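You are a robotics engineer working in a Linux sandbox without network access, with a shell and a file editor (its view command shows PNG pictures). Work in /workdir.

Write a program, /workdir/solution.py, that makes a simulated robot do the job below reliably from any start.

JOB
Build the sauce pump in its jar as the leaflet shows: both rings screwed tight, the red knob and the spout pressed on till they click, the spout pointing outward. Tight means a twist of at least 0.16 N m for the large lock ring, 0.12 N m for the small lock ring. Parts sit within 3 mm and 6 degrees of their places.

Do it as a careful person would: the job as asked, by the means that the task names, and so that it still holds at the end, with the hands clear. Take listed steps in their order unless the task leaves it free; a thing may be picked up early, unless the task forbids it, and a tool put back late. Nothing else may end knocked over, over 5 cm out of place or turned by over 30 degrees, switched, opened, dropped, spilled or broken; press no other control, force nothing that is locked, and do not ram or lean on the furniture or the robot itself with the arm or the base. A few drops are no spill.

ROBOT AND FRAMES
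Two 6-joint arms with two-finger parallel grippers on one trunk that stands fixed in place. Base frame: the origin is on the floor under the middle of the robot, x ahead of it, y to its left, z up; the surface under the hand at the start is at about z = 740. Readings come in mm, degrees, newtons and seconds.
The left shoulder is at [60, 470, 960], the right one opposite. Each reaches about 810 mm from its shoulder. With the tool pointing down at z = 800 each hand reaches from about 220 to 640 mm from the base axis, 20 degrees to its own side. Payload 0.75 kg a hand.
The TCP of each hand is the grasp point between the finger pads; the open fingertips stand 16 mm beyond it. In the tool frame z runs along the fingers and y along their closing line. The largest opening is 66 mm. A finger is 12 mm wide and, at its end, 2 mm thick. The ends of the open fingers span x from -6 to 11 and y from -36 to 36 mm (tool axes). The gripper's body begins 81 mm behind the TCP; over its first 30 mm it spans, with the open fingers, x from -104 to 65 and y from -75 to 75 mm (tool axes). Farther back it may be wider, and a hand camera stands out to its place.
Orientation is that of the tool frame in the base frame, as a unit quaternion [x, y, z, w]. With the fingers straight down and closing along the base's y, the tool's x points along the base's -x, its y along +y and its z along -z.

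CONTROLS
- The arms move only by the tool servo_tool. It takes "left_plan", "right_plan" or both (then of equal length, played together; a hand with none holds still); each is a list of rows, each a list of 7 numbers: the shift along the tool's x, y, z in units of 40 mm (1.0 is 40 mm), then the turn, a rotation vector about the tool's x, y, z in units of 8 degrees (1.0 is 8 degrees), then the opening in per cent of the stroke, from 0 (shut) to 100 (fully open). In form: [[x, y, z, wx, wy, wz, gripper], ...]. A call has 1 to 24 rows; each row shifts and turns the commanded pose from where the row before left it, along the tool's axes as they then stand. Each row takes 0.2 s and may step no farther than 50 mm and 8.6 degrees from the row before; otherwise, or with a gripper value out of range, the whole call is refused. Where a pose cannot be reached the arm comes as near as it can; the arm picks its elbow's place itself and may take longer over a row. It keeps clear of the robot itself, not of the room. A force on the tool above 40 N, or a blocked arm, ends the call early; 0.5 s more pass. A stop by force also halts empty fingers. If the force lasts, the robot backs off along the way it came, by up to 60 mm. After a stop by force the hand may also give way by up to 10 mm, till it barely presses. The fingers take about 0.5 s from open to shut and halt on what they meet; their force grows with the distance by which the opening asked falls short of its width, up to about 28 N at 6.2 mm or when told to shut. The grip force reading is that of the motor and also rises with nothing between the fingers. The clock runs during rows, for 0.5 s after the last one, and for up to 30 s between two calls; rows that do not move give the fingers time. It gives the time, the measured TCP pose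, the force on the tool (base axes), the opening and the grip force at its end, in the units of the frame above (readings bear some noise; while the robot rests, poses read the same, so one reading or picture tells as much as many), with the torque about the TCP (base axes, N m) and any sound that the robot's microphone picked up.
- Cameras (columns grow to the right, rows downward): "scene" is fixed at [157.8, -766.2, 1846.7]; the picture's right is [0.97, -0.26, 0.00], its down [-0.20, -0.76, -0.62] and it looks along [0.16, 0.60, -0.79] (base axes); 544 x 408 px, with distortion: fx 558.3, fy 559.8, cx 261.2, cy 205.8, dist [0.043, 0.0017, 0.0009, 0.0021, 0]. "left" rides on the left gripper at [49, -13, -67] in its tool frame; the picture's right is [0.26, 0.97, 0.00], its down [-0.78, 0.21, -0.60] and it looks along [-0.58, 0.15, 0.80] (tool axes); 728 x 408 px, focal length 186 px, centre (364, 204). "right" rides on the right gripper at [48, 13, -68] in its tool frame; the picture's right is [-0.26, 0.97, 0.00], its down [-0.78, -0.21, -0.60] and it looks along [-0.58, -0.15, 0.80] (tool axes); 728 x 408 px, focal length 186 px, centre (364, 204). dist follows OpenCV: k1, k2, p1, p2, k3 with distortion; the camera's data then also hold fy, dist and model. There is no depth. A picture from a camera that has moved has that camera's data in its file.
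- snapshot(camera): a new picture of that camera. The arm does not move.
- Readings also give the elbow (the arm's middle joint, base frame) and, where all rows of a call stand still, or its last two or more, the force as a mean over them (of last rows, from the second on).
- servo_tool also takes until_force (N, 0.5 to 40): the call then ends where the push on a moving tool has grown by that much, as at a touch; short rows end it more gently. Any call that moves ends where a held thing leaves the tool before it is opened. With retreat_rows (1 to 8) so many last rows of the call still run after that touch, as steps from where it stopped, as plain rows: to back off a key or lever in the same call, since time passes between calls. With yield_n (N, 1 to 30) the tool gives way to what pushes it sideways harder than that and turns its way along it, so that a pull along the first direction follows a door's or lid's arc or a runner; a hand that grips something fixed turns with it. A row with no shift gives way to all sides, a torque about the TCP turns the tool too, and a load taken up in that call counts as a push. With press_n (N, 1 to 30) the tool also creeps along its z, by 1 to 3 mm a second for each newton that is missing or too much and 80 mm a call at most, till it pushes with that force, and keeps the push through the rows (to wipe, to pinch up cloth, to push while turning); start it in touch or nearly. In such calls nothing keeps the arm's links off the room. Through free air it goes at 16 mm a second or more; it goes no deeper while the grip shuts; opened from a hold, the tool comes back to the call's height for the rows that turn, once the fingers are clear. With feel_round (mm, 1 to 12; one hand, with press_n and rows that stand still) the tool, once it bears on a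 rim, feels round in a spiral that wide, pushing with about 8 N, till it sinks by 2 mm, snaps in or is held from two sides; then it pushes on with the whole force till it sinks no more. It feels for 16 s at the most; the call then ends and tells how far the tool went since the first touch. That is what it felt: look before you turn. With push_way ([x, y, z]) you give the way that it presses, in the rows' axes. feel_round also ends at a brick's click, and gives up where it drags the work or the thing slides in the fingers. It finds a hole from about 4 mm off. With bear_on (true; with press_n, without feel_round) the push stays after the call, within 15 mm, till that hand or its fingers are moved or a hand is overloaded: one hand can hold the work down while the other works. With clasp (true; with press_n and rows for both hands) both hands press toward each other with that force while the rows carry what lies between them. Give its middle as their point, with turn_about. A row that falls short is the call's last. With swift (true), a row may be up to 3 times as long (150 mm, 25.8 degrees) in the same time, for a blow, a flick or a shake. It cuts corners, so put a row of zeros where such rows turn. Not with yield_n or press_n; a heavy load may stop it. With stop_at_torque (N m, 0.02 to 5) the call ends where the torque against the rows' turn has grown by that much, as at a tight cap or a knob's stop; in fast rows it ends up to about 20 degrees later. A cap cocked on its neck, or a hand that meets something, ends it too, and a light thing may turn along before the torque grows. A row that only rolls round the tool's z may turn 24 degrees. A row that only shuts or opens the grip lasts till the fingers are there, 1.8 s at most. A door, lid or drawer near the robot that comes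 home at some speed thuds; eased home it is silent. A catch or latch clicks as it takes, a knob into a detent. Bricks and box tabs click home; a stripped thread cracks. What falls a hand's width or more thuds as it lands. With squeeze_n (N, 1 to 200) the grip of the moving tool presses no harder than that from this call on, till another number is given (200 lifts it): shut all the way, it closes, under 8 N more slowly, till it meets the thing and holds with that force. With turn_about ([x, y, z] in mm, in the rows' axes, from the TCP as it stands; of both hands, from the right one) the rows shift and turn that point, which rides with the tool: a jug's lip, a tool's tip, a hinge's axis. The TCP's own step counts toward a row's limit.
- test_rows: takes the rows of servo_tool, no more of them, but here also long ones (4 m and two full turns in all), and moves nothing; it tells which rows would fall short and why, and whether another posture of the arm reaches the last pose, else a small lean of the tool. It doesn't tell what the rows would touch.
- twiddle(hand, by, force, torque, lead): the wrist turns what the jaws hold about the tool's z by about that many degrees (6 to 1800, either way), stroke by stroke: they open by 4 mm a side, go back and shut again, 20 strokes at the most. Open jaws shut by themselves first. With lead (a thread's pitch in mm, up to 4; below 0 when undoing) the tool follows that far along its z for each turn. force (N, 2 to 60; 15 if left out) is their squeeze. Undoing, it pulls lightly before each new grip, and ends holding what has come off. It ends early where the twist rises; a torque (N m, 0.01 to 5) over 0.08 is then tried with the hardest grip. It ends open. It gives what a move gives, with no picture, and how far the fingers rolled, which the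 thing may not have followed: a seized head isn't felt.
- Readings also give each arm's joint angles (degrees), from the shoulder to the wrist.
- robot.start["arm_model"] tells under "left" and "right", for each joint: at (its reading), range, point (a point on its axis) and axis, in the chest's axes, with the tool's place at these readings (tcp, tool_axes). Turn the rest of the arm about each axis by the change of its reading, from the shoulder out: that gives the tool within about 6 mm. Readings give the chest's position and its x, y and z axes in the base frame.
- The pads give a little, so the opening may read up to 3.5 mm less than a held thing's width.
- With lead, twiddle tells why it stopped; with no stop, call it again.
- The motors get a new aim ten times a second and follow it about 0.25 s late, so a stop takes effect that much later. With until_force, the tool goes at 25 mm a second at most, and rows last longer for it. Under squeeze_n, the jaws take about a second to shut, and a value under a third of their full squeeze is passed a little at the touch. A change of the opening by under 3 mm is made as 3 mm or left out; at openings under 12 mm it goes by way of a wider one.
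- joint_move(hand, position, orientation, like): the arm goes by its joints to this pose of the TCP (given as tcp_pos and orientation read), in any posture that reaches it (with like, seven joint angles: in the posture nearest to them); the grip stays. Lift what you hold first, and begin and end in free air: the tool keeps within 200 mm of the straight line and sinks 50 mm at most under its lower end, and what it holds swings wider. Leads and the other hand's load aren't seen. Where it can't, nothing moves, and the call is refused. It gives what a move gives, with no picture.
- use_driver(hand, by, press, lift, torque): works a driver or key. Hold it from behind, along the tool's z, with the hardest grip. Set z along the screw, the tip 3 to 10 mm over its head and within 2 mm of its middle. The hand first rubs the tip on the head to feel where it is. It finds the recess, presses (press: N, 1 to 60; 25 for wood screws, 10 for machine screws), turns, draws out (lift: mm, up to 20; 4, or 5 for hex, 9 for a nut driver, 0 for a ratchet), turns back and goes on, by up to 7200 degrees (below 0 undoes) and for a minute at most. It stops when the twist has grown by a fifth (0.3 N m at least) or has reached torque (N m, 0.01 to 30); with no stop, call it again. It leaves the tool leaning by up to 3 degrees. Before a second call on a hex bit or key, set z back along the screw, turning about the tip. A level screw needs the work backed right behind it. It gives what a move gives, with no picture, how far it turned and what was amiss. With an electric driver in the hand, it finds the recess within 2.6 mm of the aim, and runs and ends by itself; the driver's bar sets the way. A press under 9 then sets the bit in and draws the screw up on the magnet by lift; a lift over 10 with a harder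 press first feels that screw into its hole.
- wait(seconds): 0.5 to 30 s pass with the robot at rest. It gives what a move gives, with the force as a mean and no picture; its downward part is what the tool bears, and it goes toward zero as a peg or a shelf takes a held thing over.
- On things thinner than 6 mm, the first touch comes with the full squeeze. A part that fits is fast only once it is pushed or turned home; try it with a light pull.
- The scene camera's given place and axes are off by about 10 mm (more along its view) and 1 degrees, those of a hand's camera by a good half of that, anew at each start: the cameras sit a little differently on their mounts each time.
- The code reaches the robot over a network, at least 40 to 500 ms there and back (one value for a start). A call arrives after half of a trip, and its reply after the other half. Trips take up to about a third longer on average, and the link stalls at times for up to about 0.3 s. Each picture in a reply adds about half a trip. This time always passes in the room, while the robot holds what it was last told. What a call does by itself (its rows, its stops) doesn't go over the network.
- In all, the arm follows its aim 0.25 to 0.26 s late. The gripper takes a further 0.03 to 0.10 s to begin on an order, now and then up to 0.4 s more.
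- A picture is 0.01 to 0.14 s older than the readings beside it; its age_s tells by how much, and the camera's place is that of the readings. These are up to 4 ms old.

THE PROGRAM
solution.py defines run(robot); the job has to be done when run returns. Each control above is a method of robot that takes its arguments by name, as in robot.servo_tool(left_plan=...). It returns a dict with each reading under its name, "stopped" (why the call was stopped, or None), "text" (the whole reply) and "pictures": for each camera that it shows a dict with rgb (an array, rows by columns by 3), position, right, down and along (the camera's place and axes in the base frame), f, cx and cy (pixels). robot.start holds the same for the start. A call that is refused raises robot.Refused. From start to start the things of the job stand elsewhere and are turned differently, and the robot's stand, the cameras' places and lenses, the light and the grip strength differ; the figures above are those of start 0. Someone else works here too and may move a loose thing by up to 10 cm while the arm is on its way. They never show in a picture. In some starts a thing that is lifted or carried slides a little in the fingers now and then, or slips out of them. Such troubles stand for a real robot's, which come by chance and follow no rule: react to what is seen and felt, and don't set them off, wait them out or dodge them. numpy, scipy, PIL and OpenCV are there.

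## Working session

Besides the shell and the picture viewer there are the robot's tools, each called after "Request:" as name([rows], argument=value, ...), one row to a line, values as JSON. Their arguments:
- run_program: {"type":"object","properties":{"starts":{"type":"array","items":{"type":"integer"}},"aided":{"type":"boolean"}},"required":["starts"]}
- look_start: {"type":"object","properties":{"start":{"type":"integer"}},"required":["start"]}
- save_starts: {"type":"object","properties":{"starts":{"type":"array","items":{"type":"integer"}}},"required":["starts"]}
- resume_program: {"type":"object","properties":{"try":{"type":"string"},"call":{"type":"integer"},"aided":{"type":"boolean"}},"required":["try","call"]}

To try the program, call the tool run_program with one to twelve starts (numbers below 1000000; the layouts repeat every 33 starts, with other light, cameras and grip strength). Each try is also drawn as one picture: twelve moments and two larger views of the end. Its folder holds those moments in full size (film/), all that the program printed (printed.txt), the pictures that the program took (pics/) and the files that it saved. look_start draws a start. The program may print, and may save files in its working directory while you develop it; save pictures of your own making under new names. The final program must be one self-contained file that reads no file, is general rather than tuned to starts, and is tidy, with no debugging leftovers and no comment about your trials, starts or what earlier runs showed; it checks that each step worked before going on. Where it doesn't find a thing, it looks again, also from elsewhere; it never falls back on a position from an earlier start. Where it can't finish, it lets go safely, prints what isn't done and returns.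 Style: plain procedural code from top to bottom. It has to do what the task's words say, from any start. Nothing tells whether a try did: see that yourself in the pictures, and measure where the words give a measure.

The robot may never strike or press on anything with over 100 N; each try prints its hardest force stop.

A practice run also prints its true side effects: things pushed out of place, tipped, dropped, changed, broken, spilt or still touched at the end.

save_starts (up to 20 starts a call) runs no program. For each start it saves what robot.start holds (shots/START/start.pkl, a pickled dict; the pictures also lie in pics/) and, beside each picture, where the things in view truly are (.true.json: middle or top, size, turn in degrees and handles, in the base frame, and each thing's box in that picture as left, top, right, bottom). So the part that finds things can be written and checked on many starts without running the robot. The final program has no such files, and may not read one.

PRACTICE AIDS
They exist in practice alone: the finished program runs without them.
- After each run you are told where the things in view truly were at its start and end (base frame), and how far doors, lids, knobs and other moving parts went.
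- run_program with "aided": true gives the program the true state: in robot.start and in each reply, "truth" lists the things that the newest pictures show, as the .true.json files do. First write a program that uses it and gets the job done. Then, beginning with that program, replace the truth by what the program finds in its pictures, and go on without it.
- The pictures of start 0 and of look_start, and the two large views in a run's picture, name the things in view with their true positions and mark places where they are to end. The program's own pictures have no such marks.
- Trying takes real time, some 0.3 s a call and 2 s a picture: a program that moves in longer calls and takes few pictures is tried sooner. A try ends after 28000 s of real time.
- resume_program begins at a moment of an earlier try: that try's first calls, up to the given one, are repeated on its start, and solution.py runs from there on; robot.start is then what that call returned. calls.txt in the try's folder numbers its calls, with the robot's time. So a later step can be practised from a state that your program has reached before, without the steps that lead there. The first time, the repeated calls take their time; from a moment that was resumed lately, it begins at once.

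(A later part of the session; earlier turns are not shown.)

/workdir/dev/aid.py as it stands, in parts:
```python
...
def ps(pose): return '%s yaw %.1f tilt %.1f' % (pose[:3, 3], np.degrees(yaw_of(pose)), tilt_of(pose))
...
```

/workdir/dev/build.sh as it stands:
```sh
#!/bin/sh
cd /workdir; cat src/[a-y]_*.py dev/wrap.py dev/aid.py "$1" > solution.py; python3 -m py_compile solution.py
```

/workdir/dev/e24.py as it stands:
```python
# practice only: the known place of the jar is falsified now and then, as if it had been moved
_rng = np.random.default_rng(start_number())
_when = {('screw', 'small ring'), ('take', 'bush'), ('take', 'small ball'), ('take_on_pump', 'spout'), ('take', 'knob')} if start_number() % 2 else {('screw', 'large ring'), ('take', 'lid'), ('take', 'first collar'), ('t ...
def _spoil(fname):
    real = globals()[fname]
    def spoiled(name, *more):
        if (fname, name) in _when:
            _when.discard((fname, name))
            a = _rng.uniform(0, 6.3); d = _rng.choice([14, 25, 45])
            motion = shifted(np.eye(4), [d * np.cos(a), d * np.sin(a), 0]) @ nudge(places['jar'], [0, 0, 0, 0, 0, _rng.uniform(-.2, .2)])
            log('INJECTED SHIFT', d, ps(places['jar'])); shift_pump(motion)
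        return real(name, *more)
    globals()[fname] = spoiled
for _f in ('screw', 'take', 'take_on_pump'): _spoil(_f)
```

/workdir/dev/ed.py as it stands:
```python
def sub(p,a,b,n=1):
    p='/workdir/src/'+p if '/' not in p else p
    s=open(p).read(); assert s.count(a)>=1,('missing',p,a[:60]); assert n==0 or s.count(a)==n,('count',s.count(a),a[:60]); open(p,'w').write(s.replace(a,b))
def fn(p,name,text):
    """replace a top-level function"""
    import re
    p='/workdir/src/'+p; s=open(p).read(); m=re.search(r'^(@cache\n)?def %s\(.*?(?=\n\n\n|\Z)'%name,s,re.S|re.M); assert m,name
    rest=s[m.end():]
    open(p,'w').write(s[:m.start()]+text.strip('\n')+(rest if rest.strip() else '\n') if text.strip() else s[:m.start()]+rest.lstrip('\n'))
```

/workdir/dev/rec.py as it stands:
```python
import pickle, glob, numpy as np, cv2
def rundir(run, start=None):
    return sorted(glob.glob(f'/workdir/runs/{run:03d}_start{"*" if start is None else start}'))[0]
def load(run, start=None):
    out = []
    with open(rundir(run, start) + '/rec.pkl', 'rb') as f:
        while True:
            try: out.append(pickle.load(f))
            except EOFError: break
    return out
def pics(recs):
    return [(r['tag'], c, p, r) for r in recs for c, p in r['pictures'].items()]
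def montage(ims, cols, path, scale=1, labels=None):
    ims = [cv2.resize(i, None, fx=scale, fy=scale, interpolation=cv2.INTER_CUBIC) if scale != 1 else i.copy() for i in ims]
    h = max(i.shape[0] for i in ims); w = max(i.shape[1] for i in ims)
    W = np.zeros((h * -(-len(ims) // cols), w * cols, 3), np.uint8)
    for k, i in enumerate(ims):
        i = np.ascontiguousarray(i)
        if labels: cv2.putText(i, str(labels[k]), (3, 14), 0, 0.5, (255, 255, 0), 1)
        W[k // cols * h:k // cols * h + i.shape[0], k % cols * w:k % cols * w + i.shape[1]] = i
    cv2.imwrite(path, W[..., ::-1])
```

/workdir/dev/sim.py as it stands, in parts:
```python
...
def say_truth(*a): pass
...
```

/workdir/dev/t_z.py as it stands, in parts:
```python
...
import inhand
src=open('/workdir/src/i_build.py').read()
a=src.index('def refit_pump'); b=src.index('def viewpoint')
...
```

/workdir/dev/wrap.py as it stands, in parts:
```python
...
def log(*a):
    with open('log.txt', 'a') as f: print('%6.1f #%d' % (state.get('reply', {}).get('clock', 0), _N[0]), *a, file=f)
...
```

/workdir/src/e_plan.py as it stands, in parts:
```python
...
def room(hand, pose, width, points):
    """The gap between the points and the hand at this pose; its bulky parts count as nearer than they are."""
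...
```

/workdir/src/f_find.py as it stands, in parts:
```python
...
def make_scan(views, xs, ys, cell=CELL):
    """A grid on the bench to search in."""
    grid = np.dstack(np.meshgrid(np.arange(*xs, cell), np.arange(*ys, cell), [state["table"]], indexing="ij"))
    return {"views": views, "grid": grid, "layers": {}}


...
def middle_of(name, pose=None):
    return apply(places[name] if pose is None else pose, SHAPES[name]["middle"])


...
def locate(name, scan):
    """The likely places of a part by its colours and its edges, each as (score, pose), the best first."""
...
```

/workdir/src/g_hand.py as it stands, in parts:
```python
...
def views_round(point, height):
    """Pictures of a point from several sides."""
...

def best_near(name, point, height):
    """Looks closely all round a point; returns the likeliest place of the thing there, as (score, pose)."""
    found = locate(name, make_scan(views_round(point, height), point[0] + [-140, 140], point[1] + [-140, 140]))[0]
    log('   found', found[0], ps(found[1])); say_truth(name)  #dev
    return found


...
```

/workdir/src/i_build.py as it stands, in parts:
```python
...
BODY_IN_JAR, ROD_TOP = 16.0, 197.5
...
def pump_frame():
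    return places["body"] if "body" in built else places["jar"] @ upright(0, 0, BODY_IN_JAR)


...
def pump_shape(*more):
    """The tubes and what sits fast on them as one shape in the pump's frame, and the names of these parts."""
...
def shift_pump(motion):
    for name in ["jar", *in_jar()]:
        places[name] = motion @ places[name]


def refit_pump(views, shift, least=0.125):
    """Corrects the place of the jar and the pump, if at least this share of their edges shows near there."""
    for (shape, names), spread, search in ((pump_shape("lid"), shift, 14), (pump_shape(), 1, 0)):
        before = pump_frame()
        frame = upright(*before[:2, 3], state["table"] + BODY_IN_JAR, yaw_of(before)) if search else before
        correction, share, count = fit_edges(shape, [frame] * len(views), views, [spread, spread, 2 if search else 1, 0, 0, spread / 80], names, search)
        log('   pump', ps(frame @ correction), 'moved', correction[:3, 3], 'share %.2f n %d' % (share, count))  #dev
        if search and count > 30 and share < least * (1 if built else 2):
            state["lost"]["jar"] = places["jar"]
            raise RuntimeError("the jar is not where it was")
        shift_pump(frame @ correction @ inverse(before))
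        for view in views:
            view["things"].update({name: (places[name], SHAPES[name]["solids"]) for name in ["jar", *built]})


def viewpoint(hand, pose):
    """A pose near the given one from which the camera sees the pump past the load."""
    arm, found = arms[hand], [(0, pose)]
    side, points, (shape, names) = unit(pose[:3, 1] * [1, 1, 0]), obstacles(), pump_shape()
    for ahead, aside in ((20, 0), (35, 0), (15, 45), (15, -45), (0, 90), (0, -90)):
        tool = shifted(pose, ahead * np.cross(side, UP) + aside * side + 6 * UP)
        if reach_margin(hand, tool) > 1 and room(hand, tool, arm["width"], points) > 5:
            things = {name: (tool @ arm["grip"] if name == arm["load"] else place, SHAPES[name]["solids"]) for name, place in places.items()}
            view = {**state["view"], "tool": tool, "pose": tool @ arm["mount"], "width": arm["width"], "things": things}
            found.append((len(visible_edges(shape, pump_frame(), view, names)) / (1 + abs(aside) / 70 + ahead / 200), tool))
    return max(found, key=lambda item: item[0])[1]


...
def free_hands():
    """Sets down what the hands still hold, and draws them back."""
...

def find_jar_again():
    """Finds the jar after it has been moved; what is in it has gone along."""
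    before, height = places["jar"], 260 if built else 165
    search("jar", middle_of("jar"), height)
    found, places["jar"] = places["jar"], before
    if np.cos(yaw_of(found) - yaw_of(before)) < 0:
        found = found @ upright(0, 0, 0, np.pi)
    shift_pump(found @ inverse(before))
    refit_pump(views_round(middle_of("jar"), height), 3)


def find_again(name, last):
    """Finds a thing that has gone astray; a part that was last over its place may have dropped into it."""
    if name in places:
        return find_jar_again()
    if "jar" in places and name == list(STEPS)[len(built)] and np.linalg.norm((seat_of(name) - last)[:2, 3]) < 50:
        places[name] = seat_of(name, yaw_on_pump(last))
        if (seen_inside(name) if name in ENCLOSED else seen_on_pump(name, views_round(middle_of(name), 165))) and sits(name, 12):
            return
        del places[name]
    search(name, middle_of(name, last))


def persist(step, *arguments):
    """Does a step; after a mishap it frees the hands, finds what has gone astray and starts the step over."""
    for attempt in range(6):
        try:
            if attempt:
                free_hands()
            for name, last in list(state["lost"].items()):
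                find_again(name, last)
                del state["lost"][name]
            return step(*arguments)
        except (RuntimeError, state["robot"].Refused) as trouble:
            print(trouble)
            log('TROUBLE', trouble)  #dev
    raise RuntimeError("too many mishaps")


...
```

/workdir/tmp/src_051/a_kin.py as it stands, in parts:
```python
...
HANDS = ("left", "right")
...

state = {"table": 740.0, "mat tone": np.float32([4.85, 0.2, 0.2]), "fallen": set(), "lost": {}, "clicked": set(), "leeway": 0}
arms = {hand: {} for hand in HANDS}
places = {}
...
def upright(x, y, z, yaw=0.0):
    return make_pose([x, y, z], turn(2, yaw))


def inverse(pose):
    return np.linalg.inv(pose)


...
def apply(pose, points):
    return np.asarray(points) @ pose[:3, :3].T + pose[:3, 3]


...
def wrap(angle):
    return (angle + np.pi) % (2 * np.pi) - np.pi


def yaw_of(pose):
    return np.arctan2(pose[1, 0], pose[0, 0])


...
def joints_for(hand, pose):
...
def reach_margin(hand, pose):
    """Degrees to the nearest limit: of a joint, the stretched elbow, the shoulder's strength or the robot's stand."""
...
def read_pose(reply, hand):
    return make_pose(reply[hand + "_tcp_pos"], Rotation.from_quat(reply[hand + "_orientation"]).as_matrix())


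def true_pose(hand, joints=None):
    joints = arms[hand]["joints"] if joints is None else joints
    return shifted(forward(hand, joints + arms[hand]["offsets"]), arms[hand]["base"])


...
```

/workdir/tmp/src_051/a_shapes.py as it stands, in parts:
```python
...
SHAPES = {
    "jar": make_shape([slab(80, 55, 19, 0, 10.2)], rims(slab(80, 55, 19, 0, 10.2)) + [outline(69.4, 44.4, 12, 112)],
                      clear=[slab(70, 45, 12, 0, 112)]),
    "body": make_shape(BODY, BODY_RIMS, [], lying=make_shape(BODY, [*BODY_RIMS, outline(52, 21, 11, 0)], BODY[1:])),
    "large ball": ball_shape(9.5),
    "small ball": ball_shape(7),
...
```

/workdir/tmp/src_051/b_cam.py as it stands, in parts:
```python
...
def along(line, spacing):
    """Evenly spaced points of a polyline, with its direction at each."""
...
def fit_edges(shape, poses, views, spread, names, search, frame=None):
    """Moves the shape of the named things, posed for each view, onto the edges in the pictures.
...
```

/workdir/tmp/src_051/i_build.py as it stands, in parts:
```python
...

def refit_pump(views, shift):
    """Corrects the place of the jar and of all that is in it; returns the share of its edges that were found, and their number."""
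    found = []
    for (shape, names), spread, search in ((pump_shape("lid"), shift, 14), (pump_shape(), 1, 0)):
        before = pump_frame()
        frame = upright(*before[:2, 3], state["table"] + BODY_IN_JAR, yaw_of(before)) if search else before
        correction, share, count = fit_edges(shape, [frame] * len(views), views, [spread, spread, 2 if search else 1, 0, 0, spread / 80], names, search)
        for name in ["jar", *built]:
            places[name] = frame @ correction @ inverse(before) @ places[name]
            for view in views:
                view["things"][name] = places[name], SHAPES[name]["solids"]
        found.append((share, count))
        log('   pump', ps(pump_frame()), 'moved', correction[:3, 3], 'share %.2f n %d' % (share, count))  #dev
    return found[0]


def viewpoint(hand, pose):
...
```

```bash
cd /workdir/dev; cat > t86.py <<'EOF'
from offl import *
import glob
NM={'small ball':'small valve ball','large ball':'large valve ball','knob':'plunger knob','bush':'guide bush','large ring':'large lock ring','small ring':'small lock ring','spring':'pump spring','rod':'piston rod','lid':'pump lid','body':'pump body','first collar':'portion collar','second collar':'portion collar'}
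rows=[]
for d in sorted(glob.glob('/workdir/runs/04[579]_start*'))+sorted(glob.glob('/workdir/runs/051_start*')):
    R=load(int(d[14:17]),int(d.split("start")[1])); E=[]
    for n,r in enumerate(R):
        if n<50 or 'clock' not in r or n+1>=len(R) or 'places' not in R[n+1]: continue
        for h in HANDS:
            a=r['arms'][h]
            if a['load'] in NM and a['grip'] is not None and not r['stopped']:
                arms[h].update(a); j=joints_for(h,read_pose(r,h)); P=true_pose(h,j)@a['grip']; m=apply(P,SHAPES[a['load']]['middle'])
                T=[np.array(t['centre']) for t in r['truth'] if t['name']==NM[a['load']]]
                if T: t=min(T,key=lambda t:np.linalg.norm(t-m)); E.append((n,h,a['load'],m,t,r[h+'_joint angles'],'clock' not in R[n+1]))
    M=np.array([e[3] for e in E]); T=np.array([e[4] for e in E]); A=np.c_[M,np.ones(len(M))]; w=np.ones(len(M))
    for _ in range(5):
        X=np.linalg.lstsq(A*w[:,None],(T-M)*w[:,None],rcond=None)[0]; res=T-M-A@X; w=1/(1+(np.linalg.norm(res,axis=1)/3)**2)
    rows+=[(d[14:],e[0],e[1],e[2],rs,e[5],e[6]) for e,rs in zip(E,res)]
pickle.dump(rows,open('/workdir/tmp/resid.pkl','wb'))
el=np.array([r[5][3] for r in rows]); rn=np.array([np.linalg.norm(r[4]) for r in rows])
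for lo,hi in ((0,25),(25,30),(30,40),(40,60),(60,90),(90,180)):
    k=(el>=lo)&(el<hi); print(lo,hi,k.sum(),np.percentile(rn[k],[50,90,98]).round(1) if k.any() else '')
for r in sorted(rows,key=lambda r:-np.linalg.norm(r[4]))[:400]:
    if r[6] and np.linalg.norm(r[4])>6.5 and '128' not in r[0]: print(r[0],r[1],r[2],r[3],r[4].round(0),r[5])
EOF
python3 t86.py | cut -c1-200 | head -50
```

```text
0 25 8 [ 1.8  8.2 18.8]
25 30 19 [1.7 3.  4.5]
30 40 158 [1.2 3.2 6.1]
40 60 1098 [1.3 3.1 7.5]
60 90 1556 [ 1.5  3.9 51.8]
90 180 953 [ 1.2  3.6 33.5]
051_start168 235 right small ball [ 4.  8. 20.] [62.9, 57.7, 0.0, 23.1, -4.1, 92.5, 0.3]
049_start129 141 right body [-5.  4. 10.] [21.5, 41.7, 0.0, 83.0, 30.8, 75.5, 48.4]
047_start124 477 right large ring [ 3.  9. -1.] [57.2, 20.7, 0.0, 78.6, 37.9, 53.7, -63.4]
047_start124 302 left rod [0. 7. 7.] [15.7, 28.4, 0.0, 88.8, 7.9, 51.5, -15.8]
051_start153 263 left rod [-5.  7.  6.] [58.5, 37.3, 0.0, 44.9, 1.3, 76.8, -7.6]
047_start124 479 right large ring [3. 9. 0.] [51.9, 25.8, 0.0, 75.1, 40.2, 55.7, -68.4]
049_start129 58 left lid [ 4. -2. -8.] [47.2, 37.3, 0.0, 87.6, -3.8, 56.8, -42.1]
047_start124 231 right large ball [2. 8. 0.] [57.2, 42.2, 0.0, 52.7, 16.5, 79.7, 104.1]
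047_start124 279 right spring [-1.  8.  2.] [69.5, 28.8, 0.0, 74.2, -26.2, 51.9, 54.8]
047_start124 329 left lid [ 0. -6. -4.] [59.1, 0.5, 0.0, 107.4, 36.0, 40.9, -51.2]
047_start124 229 right large ball [2. 7. 2.] [54.1, 41.1, 0.0, 51.0, 16.5, 83.1, 102.0]
047_start124 281 right spring [-1.  7.  2.] [71.2, 25.9, 0.0, 81.4, -29.7, 48.6, 59.8]
047_start124 254 right small ball [2. 7. 0.] [59.8, 41.1, 0.0, 51.8, 2.2, 85.5, 3.3]
047_start124 331 left lid [-1. -6. -3.] [48.0, 11.2, 0.0, 96.6, 41.5, 46.9, -63.5]
047_start124 197 left body [2. 5. 4.] [31.3, 5.0, 0.0, 117.3, 3.8, 59.1, -13.4]
047_start127 128 left body [-3. -5. -3.] [59.1, 13.1, 0.0, 87.4, 30.5, 59.6, -64.7]
```

```bash
cd /workdir; grep -n -E "TROUBLE|SEARCH|PICK|PARK|found|INSIDE|>>" runs/052_start176/log.txt | sed 's/  */ /g' | cut -c1-170 | tail -32; echo;  grep -n -E "TROUBLE|SEARCH|PICK|PARK|found|INSIDE|>>|INJ" runs/052_start184/log.txt | sed 's/  */ /g' | cut -c1-150 | tail -24 | head -14
```

```text
247: 472.4 #261 INSIDE spring [-0.11 0.28]
249: 472.4 #261 SEARCH spring [336.87 62.22 815.95]
250: 485.6 #269 found 0.07683873769164126 [316.26 -69.62 761.17] yaw -1.0 tilt 92.3
253: 572.7 #314 found 0.058026547321377776 [ 683.32 -224.3 773.34] yaw 92.9 tilt 89.9
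256: 589.6 #323 found 0.10629981401056261 [289.93 18.65 739.06] yaw 0.1 tilt 8.3
259: 602.3 #331 found 0.13768967547254243 [338.35 114.27 769.06] yaw -90.8 tilt 92.8
262: 602.3 #331 PICK spring left cost 21.1 [298.77 117.41 776.69] yaw -168.7 tilt 136.8 [0. 0. 0.]
263: 602.3 #332 >> servo_tool stopped in row 24 (left hand): the force on the tool passed its limit at 40 N (the readings are from after the stop); the commanded pose is 
264: 639.4 #332 TROUBLE stopped in row 24 (left hand): the force on the tool passed its limit at 40 N (the readings are from after the stop); the commanded pose is now th
266: 642.8 #334 PICK spring left cost 21.1 [298.77 117.41 776.69] yaw -168.7 tilt 136.8 [0. 0. 0.]
270: 678.3 #336 SEARCH spring [315.88 114.57 767.97]
271: 694.0 #344 found 0.18008327467398313 [304.68 -2.01 763.43] yaw 3.4 tilt 94.8
273: 694.0 #344 PICK spring right cost 20.3 [309.46 -42.92 768.76] yaw -103.3 tilt 127.4 [0. 0. 0.]
274: 699.2 #346 >> servo_tool stopped in row 23 (right hand): the force on the tool passed its limit at 40 N (the readings are from after the stop); the commanded pose is
275: 705.0 #346 TROUBLE stopped in row 23 (right hand): the force on the tool passed its limit at 40 N (the readings are from after the stop); the commanded pose is now t
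277: 708.4 #348 PICK second collar right cost 10.4 [294.24 -79.64 759.82] yaw -150.0 tilt 156.0 [0. 0. 0.]
287: 749.2 #362 PARK second collar [ 390. -195. 740.42] yaw -60.0 tilt 0.0
294: 761.8 #370 PICK spring right cost 20.3 [309.46 -42.92 768.76] yaw -103.3 tilt 127.4 [0. 0. 0.]
298: 800.3 #373 SEARCH spring [305.99 -24.4 761.54]
299: 814.6 #381 found 0.07336138536611014 [407.93 106.17 739.88] yaw -0.1 tilt 0.8
302: 905.4 #427 found 0.08816589565024144 [ 699.68 -134.89 776.08] yaw 3.3 tilt 91.4
305: 922.9 #436 found 0.11618149692333958 [328.79 -75.27 755.04] yaw 88.3 tilt 91.9
308: 939.9 #445 found 0.069405739185395 [ 346.24 -291.12 753.42] yaw 0.1 tilt 2.9
310: 939.9 #445 PICK spring right cost 16.6 [368.19 -78.98 763.31] yaw 10.1 tilt 137.8 [0. 0. 0.]
314: 947.5 #447 SEARCH spring [351.27 -75.92 754.3 ]
315: 963.1 #455 found 0.07179055208228312 [305.24 -13.11 737.66] yaw -0.2 tilt 3.2
318:1053.1 #501 found 0.08574815695409392 [ 697.34 -200.98 776.77] yaw 170.7 tilt 93.3
321:1070.8 #510 found 0.11010650609526454 [304.33 -14.37 771.37] yaw 5.6 tilt 89.7
324:1083.5 #518 found 0.39118239892535267 [347.08 127.32 764.67] yaw -90.0 tilt 90.9
326:1083.5 #518 PICK spring left cost 15.6 [307.73 129.86 773.6 ] yaw -168.5 tilt 138.7 [0. 0. 0.]
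327:1083.5 #519 >> servo_tool stopped in row 24 (left hand): the force on the tool passed its limit at 40 N (the readings are from after the stop); the commanded pose is 
328:1091.9 #519 TROUBLE stopped in row 24 (left hand): the force on the tool passed its limit at 40 N (the readings are from after the stop); the commanded pose is now th

296: 550.6 #336 >> servo_tool None ['the right tool went since the first touch: [-4.1, 8.5, 0.0]']
309: 575.6 #351 >> servo_tool None ['the right tool went since the first touch: [9.0, -2.0, -0.3]']
312: 585.5 #351 TROUBLE the lid does not go in
314: 588.7 #354 PARK lid [ 465. -180. 740.54] yaw -105.0 tilt 0.0
320: 604.8 #364 PICK lid right cost 10.0 [ 461.23 -194.97 769.41] yaw -105.6 tilt 168.0 [0. 0. 0.]
340: 636.2 #389 >> servo_tool None ['the right tool went since the first touch: [5.0, -8.8, -0.3]']
353: 675.8 #412 >> servo_tool None ['the right tool went since the first touch: [-0.5, 0.2, -0.2]']
356: 692.8 #412 TROUBLE the lid does not go in
358: 696.0 #415 PARK lid [ 465. -180. 740.54] yaw -120.0 tilt 0.0
364: 712.1 #425 PICK lid right cost 10.0 [ 455.94 -192.13 769.47] yaw -120.2 tilt 168.0 [0. 0. 0.]
384: 744.0 #452 >> servo_tool None ['the right tool went since the first touch: [-3.9, -1.5, -0.7]']
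397: 780.9 #470 >> servo_tool None ['the right tool went since the first touch: [-1.5, -3.9, -0.3]']
400: 797.8 #470 TROUBLE the lid does not go in
402: 801.0 #473 PARK lid [ 465. -180. 740.54] yaw -90.0 tilt 0.0
```

```bash
cd /workdir/dev; cat > _e.py <<'EOF'
from ed import *
fn('i_build.py','refit_pump','''
def refit_pump(views, shift):
    """Corrects the place of the jar and the pump; if they show much less clearly than of late, they have been moved."""
    for (shape, names), spread, search in ((pump_shape("lid"), shift, 14), (pump_shape(), 1, 0)):
        before = pump_frame()
        frame = upright(*before[:2, 3], state["table"] + BODY_IN_JAR, yaw_of(before)) if search else before
        correction, share, count = fit_edges(shape, [frame] * len(views), views, [spread, spread, 2 if search else 1, 0, 0, spread / 80], names, search)
        log('   pump', ps(frame @ correction), 'moved', correction[:3, 3], 'share %.2f n %d' % (share, count))  #dev
        if search and count > 30:
            if share < 0.55 * np.median(state["pump shares"][-5:]):
                raise RuntimeError("the jar is not where it was")
            state["pump shares"].append(share)
        shift_pump(frame @ correction @ inverse(before))
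        for view in views:
            view["things"].update({name: (places[name], SHAPES[name]["solids"]) for name in ["jar", *built]})
''')
fn('i_build.py','find_jar_again','''
def find_jar_again():
    """Finds the jar where it was or near there; what is in it has gone along."""
    jar, point, found = places["jar"], middle_of("jar"), []
    views = views_round(point, 260 if built else 165)
    for _, pose in [(0, jar), *locate("jar", scan_round(views, point))[:3]]:
        pose = upright(*pose[:2, 3], jar[2, 3], yaw_of(jar) + wrap(2 * (yaw_of(pose) - yaw_of(jar))) / 2)
        frame = pose @ inverse(jar) @ pump_frame()
        correction, share, _ = fit_edges(pump_shape("lid")[0], [frame] * len(views), views, [4, 4, 1, 0, 0, 0.05], list(places), 14)
        found.append((share, frame @ correction))
        log('   JAR AGAIN %.2f' % share, ps(frame @ correction))  #dev
    say_truth("jar")  #dev
    shift_pump(max(found, key=lambda item: item[0])[1] @ inverse(pump_frame()))
    state["pump shares"] = [0.22]
''')
sub('i_build.py','''    """Finds a thing that has gone astray; a part that was last over its place may have dropped into it."""
    if name in places:
        return find_jar_again()
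''','''    """Finds a thing that has gone astray; a part that was last over its place may have dropped into it."""
''')
sub('i_build.py','''            if attempt:
                free_hands()
''','''            if attempt:
                free_hands()
            if attempt and "jar" in places:
                find_jar_again()
''')
sub('i_build.py','''if reach_margin(hand, tool) > 1 and room(''','''if reach_margin(hand, tool) > 4 and room(''')
sub('a_kin.py','''"clicked": set(), "leeway": 0}''','''"clicked": set(),
         "leeway": 0, "pump shares": [0.5]}''')
sub('g_hand.py','''make_scan(views_round(point, height), point[0] + [-140, 140], point[1] + [-140, 140]))[0]''','''scan_round(views_round(point, height), point))[0]''')
sub('g_hand.py','''def best_near(''','''def scan_round(views, point):
    return make_scan(views, point[0] + [-140, 140], point[1] + [-140, 140])


def best_near(''')
EOF
python3 _e.py; cd ..; python3 - <<'EOF'
import glob,re
o=[]
for d in sorted(glob.glob('runs/0[45]*_start*')):
    if int(d[5:8])<45: continue
    try: L=open(d+'/log.txt').read()
    except: continue
    m=re.findall(r'#(\d+) +pump .*share (\S+) n (\d+)',L); seen=[];H=[]
    for n,s,c in m:
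        if n not in seen and int(c)>30: seen.append(n); H.append(s)
    o.append('/'.join(x[2:] for x in H[:3]))
print(' '.join(o))
EOF
grep -n "find_again" src/*.py; sed -n '/^def find_again/,/^def persist/p' src/i_build.py
```

```text
49/45/43 51/57/61 61/48/49 55/62/50 40/44/43 65/53/51 56/51/48 39/42/57 51/48/44 49/44/40 50/49/51 52/47/30 49/52/46 50/49/41 47/46/45 44/40/45 44/46/44 49/53/42 40/43/31  56/59/60 56/54/39 58/60/57 63/62/58 42/56/53 53/60/61 64/57/52 61/53/48 55/55/50 54/45/36 40/43/44 55/50/43  66/54/39 57/56/44 53/49/51 52/50/43 43/43/44 43/48/47 48/52/40 44/42/40
src/i_build.py:474:def find_again(name, last):
src/i_build.py:493:                find_again(name, last)
def find_again(name, last):
    """Finds a thing that has gone astray; a part that was last over its place may have dropped into it."""
    if "jar" in places and name == list(STEPS)[len(built)] and np.linalg.norm((seat_of(name) - last)[:2, 3]) < 50:
        places[name] = seat_of(name, yaw_on_pump(last))
        if (seen_inside(name) if name in ENCLOSED else seen_on_pump(name, views_round(middle_of(name), 165))) and sits(name, 12):
            return
        del places[name]
    search(name, middle_of(name, last))


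def persist(step, *arguments):
```

```bash
cd /workdir; dev/build.sh dev/e24.py; rm -rf runs/05[0]*/pics runs/04*/pics 2>/dev/null; df -h /workdir | tail -1
```

```text
/dev/vda        252G   22G   60G  27% /
```

Request:
run_program(starts=[200,203,175,182,184,176], aided=true)

```text
start 200: the program ran to its end; ended at 1348 s after 858 calls; force stops 2, the hardest at 46 N; side effects: none; picture: runs/053_start200/film.png
truly, at the start (base frame, mm): pump jar middle [420.0, -275.0, 796.0], turned 0.0 degrees; pump body middle [630.0, 218.0, 806.0], turned -119.0 degrees; large valve ball middle [310.0, -124.0, 749.0], turned 103.0 degrees; small valve ball middle [382.0, -4.0, 747.0], turned 173.0 degrees; pump spring middle [499.0, 367.0, 762.0], turned -110.0 degrees; piston rod middle [443.0, 363.0, 798.0], turned 122.0 degrees; pump lid middle [487.0, 206.0, 751.0], turned -99.0 degrees; guide bush middle [365.0, 114.0, 751.0], turned 23.0 degrees; portion collar middle [388.0, 170.0, 745.0], turned 94.0 degrees; portion collar middle [481.0, -184.0, 745.0], turned 86.0 degrees; large lock ring middle [555.0, 41.0, 754.0], turned 54.0 degrees; small lock ring middle [617.0, -54.0, 747.0], turned -78.0 degrees; plunger knob middle [434.0, 62.0, 751.0], turned -109.0 degrees; pump spout middle [487.0, -93.0, 751.0], turned -33.0 degrees; drying block middle [605.0, -170.0, 750.0], turned -90.0 degrees
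truly, at the end (base frame, mm): pump jar middle [419.0, -275.0, 796.0], turned 0.0 degrees; pump body middle [420.0, -275.0, 822.0], turned -1.0 degrees; pump lid middle [420.0, -275.0, 857.0], turned 0.0 degrees; guide bush middle [391.0, -275.0, 892.0], turned -80.0 degrees; portion collar middle [391.0, -275.0, 920.0], turned 122.0 degrees; portion collar middle [391.0, -275.0, 909.0], turned 86.0 degrees; large lock ring middle [390.0, -275.0, 882.0], turned 103.0 degrees; small lock ring middle [456.0, -276.0, 876.0], turned -20.0 degrees; plunger knob middle [391.0, -275.0, 953.0], turned -143.0 degrees; pump spout middle [487.0, -276.0, 905.0], turned 0.0 degrees; end knob middle [440.0, 480.0, 750.0], turned 90.0 degrees; wooden grip middle [530.0, 460.0, 780.0], turned 90.0 degrees; heat guard middle [460.0, 570.0, 747.0], turned 90.0 degrees; knurled nut middle [395.0, 700.0, 747.0], turned 90.0 degrees; three-armed stem middle [612.0, 560.0, 812.0], turned -90.0 degrees
the jar is not where it was
the right hand does not get to its place
the jar is not where it was
the jar is not where it was
The pump is built.

start 203: the program ran to its end; ended at 1189 s after 774 calls; force stops 0; side effects: none; picture: runs/053_start203/film.png
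truly, at the start (base frame, mm): pump jar middle [485.0, -20.0, 796.0], turned -90.0 degrees; pump body middle [605.0, 146.0, 806.0], turned -76.0 degrees; large valve ball middle [550.0, -37.0, 749.0], turned -169.0 degrees; small valve ball middle [284.0, -218.0, 747.0], turned -153.0 degrees; pump spring middle [629.0, -48.0, 762.0], turned 132.0 degrees; piston rod middle [506.0, 286.0, 798.0], turned 59.0 degrees; pump lid middle [357.0, 162.0, 751.0], turned -75.0 degrees; guide bush middle [512.0, 144.0, 751.0], turned -2.0 degrees; portion collar middle [506.0, -300.0, 745.0], turned -42.0 degrees; portion collar middle [343.0, -3.0, 745.0], turned -89.0 degrees; large lock ring middle [420.0, -219.0, 754.0], turned -95.0 degrees; small lock ring middle [403.0, -139.0, 747.0], turned -172.0 degrees; plunger knob middle [312.0, -73.0, 751.0], turned 172.0 degrees; pump spout middle [732.0, -300.0, 751.0], turned -138.0 degrees; drying block middle [606.0, -195.0, 750.0], turned -89.0 degrees; wooden grip middle [480.0, 410.0, 780.0], turned 90.0 degrees
truly, at the end (base frame, mm): pump jar middle [319.0, -16.0, 796.0], turned -89.0 degrees; pump body middle [319.0, -17.0, 822.0], turned -91.0 degrees; piston rod middle [319.0, 13.0, 896.0], turned 27.0 degrees; pump lid middle [319.0, -17.0, 857.0], turned -90.0 degrees; guide bush middle [319.0, 12.0, 892.0], turned 13.0 degrees; portion collar middle [319.0, 12.0, 909.0], turned 60.0 degrees; portion collar middle [319.0, 12.0, 920.0], turned 120.0 degrees; large lock ring middle [319.0, 13.0, 882.0], turned -127.0 degrees; small lock ring middle [318.0, -53.0, 876.0], turned -140.0 degrees; plunger knob middle [319.0, 13.0, 953.0], turned 82.0 degrees; pump spout middle [318.0, -84.0, 905.0], turned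 -92.0 degrees; end knob middle [390.0, 430.0, 750.0], turned 90.0 degrees; wooden grip middle [480.0, 410.0, 780.0], turned 90.0 degrees; heat guard middle [410.0, 520.0, 747.0], turned 90.0 degrees; knurled nut middle [345.0, 650.0, 747.0], turned 90.0 degrees; three-armed stem middle [562.0, 510.0, 812.0], turned -90.0 degrees
the jar is not where it was
the jar is not where it was
the jar is not where it was
the jar is not where it was
the jar is not where it was
the jar is not where it was
The pump is built.

start 175: the program ran to its end; ended at 1261 s after 801 calls; force stops 0; side effects: none; picture: runs/053_start175/film.png
truly, at the start (base frame, mm): pump jar middle [462.0, -30.0, 796.0], turned -81.0 degrees; pump body middle [606.0, 221.0, 806.0], turned 4.0 degrees; large valve ball middle [341.0, 37.0, 749.0], turned -103.0 degrees; small valve ball middle [474.0, -150.0, 747.0], turned 42.0 degrees; pump spring middle [541.0, 123.0, 762.0], turned -122.0 degrees; piston rod middle [525.0, 320.0, 798.0], turned 118.0 degrees; pump lid middle [428.0, 170.0, 751.0], turned 71.0 degrees; guide bush middle [608.0, -31.0, 751.0], turned 93.0 degrees; portion collar middle [438.0, -227.0, 745.0], turned 76.0 degrees; portion collar middle [302.0, 230.0, 745.0], turned -9.0 degrees; large lock ring middle [332.0, -193.0, 754.0], turned 173.0 degrees; small lock ring middle [545.0, -359.0, 747.0], turned 40.0 degrees; plunger knob middle [290.0, 69.0, 751.0], turned 176.0 degrees; pump spout middle [633.0, -244.0, 751.0], turned -96.0 degrees; wooden grip middle [480.0, 410.0, 780.0], turned 90.0 degrees; end knob middle [390.0, 430.0, 750.0], turned 90.0 degrees
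truly, at the end (base frame, mm): pump jar middle [325.0, 8.0, 796.0], turned -82.0 degrees; pump body middle [326.0, 8.0, 822.0], turned -83.0 degrees; pump lid middle [325.0, 8.0, 857.0], turned -83.0 degrees; guide bush middle [322.0, 38.0, 892.0], turned 83.0 degrees; portion collar middle [322.0, 38.0, 920.0], turned 37.0 degrees; portion collar middle [322.0, 38.0, 909.0], turned -33.0 degrees; large lock ring middle [322.0, 38.0, 882.0], turned 118.0 degrees; small lock ring middle [330.0, -28.0, 876.0], turned 87.0 degrees; plunger knob middle [322.0, 38.0, 953.0], turned 166.0 degrees; pump spout middle [334.0, -59.0, 905.0], turned -83.0 degrees; wooden grip middle [480.0, 410.0, 780.0], turned 90.0 degrees; drying block middle [555.0, -220.0, 750.0], turned -90.0 degrees
the jar is not where it was
the jar is not where it was
the jar is not where it was
the jar is not where it was
the jar is not where it was
the jar is not where it was
The pump is built.

start 182: the program ran to its end; ended at 1059 s after 664 calls; force stops 0; side effects: none; picture: runs/053_start182/film.png
truly, at the start (base frame, mm): pump jar middle [491.0, 133.0, 796.0], turned -152.0 degrees; pump body middle [577.0, 412.0, 806.0], turned -123.0 degrees; large valve ball middle [312.0, 53.0, 749.0], turned 59.0 degrees; small valve ball middle [454.0, -24.0, 767.0], turned -75.0 degrees; pump spring middle [552.0, 271.0, 762.0], turned 38.0 degrees; piston rod middle [488.0, 379.0, 798.0], turned 92.0 degrees; pump lid middle [297.0, 376.0, 751.0], turned -86.0 degrees; guide bush middle [260.0, 188.0, 751.0], turned 133.0 degrees; portion collar middle [399.0, -22.0, 745.0], turned 118.0 degrees; portion collar middle [296.0, -12.0, 745.0], turned -58.0 degrees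; large lock ring middle [382.0, -98.0, 754.0], turned -84.0 degrees; small lock ring middle [390.0, -165.0, 747.0], turned -110.0 degrees; plunger knob middle [301.0, -206.0, 751.0], turned -173.0 degrees; pump spout middle [631.0, -214.0, 751.0], turned -136.0 degrees; drying block middle [492.0, -74.0, 750.0], turned -68.0 degrees
truly, at the end (base frame, mm): pump jar middle [305.0, 99.0, 796.0], turned -151.0 degrees; pump body middle [305.0, 99.0, 822.0], turned -153.0 degrees; piston rod middle [331.0, 114.0, 896.0], turned 74.0 degrees; pump lid middle [305.0, 99.0, 857.0], turned -152.0 degrees; guide bush middle [331.0, 113.0, 892.0], turned 114.0 degrees; portion collar middle [331.0, 113.0, 920.0], turned 102.0 degrees; portion collar middle [331.0, 113.0, 909.0], turned -34.0 degrees; large lock ring middle [332.0, 113.0, 882.0], turned -132.0 degrees; small lock ring middle [273.0, 83.0, 876.0], turned -120.0 degrees; plunger knob middle [331.0, 114.0, 953.0], turned 124.0 degrees; pump spout middle [245.0, 68.0, 905.0], turned -153.0 degrees; wooden grip middle [430.0, 510.0, 780.0], turned 90.0 degrees; end knob middle [340.0, 530.0, 750.0], turned 90.0 degrees; three-armed stem middle [512.0, 610.0, 812.0], turned -90.0 degrees; drip tray middle [490.0, -635.0, 750.0], turned -90.0 degrees
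the jar is not where it was
the jar is not where it was
the jar is not where it was
the jar is not where it was
The pump is built.

start 184: the program ran to its end; ended at 1326 s after 816 calls; force stops 0; side effects: none; picture: runs/053_start184/film.png
truly, at the start (base frame, mm): pump jar middle [487.0, -128.0, 796.0], turned -85.0 degrees; pump body middle [340.0, 134.0, 806.0], turned -144.0 degrees; large valve ball middle [652.0, -373.0, 749.0], turned -119.0 degrees; small valve ball middle [322.0, -140.0, 747.0], turned 180.0 degrees; pump spring middle [505.0, 189.0, 762.0], turned -172.0 degrees; piston rod middle [558.0, 133.0, 798.0], turned 52.0 degrees; pump lid middle [560.0, 49.0, 751.0], turned 180.0 degrees; guide bush middle [418.0, -1.0, 751.0], turned 60.0 degrees; portion collar middle [642.0, -47.0, 745.0], turned 140.0 degrees; portion collar middle [335.0, -51.0, 745.0], turned -36.0 degrees; large lock ring middle [356.0, -365.0, 754.0], turned -84.0 degrees; small lock ring middle [625.0, -158.0, 747.0], turned -48.0 degrees; plunger knob middle [458.0, -387.0, 751.0], turned 86.0 degrees; pump spout middle [338.0, -215.0, 751.0], turned 11.0 degrees; drying block middle [555.0, -320.0, 750.0], turned -90.0 degrees; wooden grip middle [480.0, 310.0, 780.0], turned 90.0 degrees
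truly, at the end (base frame, mm): pump jar middle [319.0, 18.0, 796.0], turned -85.0 degrees; pump body middle [319.0, 17.0, 822.0], turned -87.0 degrees; piston rod middle [317.0, 47.0, 896.0], turned 22.0 degrees; pump lid middle [319.0, 17.0, 857.0], turned -86.0 degrees; guide bush middle [318.0, 47.0, 892.0], turned 146.0 degrees; portion collar middle [318.0, 47.0, 920.0], turned -156.0 degrees; portion collar middle [318.0, 47.0, 909.0], turned -93.0 degrees; large lock ring middle [318.0, 47.0, 882.0], turned -125.0 degrees; small lock ring middle [321.0, -19.0, 876.0], turned -25.0 degrees; plunger knob middle [317.0, 47.0, 953.0], turned 62.0 degrees; pump spout middle [323.0, -50.0, 905.0], turned -87.0 degrees; drying block middle [555.0, -320.0, 750.0], turned -90.0 degrees
stopped in row 8 (left hand): the held thing left the tool; the commanded pose is now the measured one
the jar is not where it was
the jar is not where it was
stopped in row 4 (left hand): the held thing left the tool; the commanded pose is now the measured one
the jar is not where it was
the jar is not where it was
The pump is built.

start 176: the program ran to its end; ended at 1436 s after 771 calls; force stops 0; side effects: none; picture: runs/053_start176/film.png
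truly, at the start (base frame, mm): pump jar middle [426.0, -29.0, 796.0], turned 90.0 degrees; pump body middle [576.0, 72.0, 806.0], turned -137.0 degrees; large valve ball middle [580.0, -35.0, 749.0], turned -102.0 degrees; small valve ball middle [627.0, -232.0, 747.0], turned 134.0 degrees; pump spring middle [490.0, 253.0, 762.0], turned 31.0 degrees; piston rod middle [535.0, 306.0, 798.0], turned 83.0 degrees; pump lid middle [399.0, 137.0, 751.0], turned 11.0 degrees; guide bush middle [416.0, 244.0, 751.0], turned -157.0 degrees; portion collar middle [319.0, -146.0, 745.0], turned -135.0 degrees; portion collar middle [296.0, -76.0, 745.0], turned 107.0 degrees; large lock ring middle [367.0, -285.0, 754.0], turned -175.0 degrees; small lock ring middle [651.0, -165.0, 747.0], turned -169.0 degrees; plunger knob middle [306.0, 18.0, 751.0], turned 119.0 degrees; pump spout middle [510.0, -309.0, 758.0], turned -58.0 degrees; drying block middle [524.0, -247.0, 750.0], turned -84.0 degrees
truly, at the end (base frame, mm): pump jar middle [318.0, 63.0, 796.0], turned 90.0 degrees; pump body middle [318.0, 62.0, 822.0], turned -91.0 degrees; pump lid middle [318.0, 62.0, 857.0], turned -91.0 degrees; guide bush middle [318.0, 91.0, 892.0], turned 173.0 degrees; portion collar middle [318.0, 91.0, 909.0], turned 131.0 degrees; portion collar middle [318.0, 91.0, 920.0], turned 77.0 degrees; large lock ring middle [319.0, 92.0, 882.0], turned 123.0 degrees; small lock ring middle [317.0, 26.0, 876.0], turned -63.0 degrees; plunger knob middle [319.0, 91.0, 953.0], turned -5.0 degrees; pump spout middle [317.0, -5.0, 905.0], turned -91.0 degrees; drying block middle [524.0, -247.0, 750.0], turned -84.0 degrees
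stopped in row 5 (left hand): the held thing left the tool; the commanded pose is now the measured one
the jar is not where it was
the lid does not go in
the jar is not where it was
the jar is not where it was
The pump is built.
```

```bash
cd /workdir; ls; wc -l src/*; cat dev/build.sh; ls runs | tail -12; df -h . | tail -1
```

```text
__pycache__
dev
pics
runs
shots
solution.py
src
start0
tmp
   175 src/a_kin.py
   106 src/a_shapes.py
   163 src/b_cam.py
    84 src/c_calib.py
   208 src/d_move.py
   238 src/e_plan.py
   286 src/f_find.py
   289 src/g_hand.py
   129 src/h_jar.py
   549 src/i_build.py
  2227 total
#!/bin/sh
cd /workdir; cat src/[a-y]_*.py dev/wrap.py dev/aid.py "$1" > solution.py; python3 -m py_compile solution.py
052_start175
052_start176
052_start182
052_start184
052_start200
052_start203
053_start175
053_start176
053_start182
053_start184
053_start200
053_start203
/dev/vda        252G   24G   59G  29% /
```

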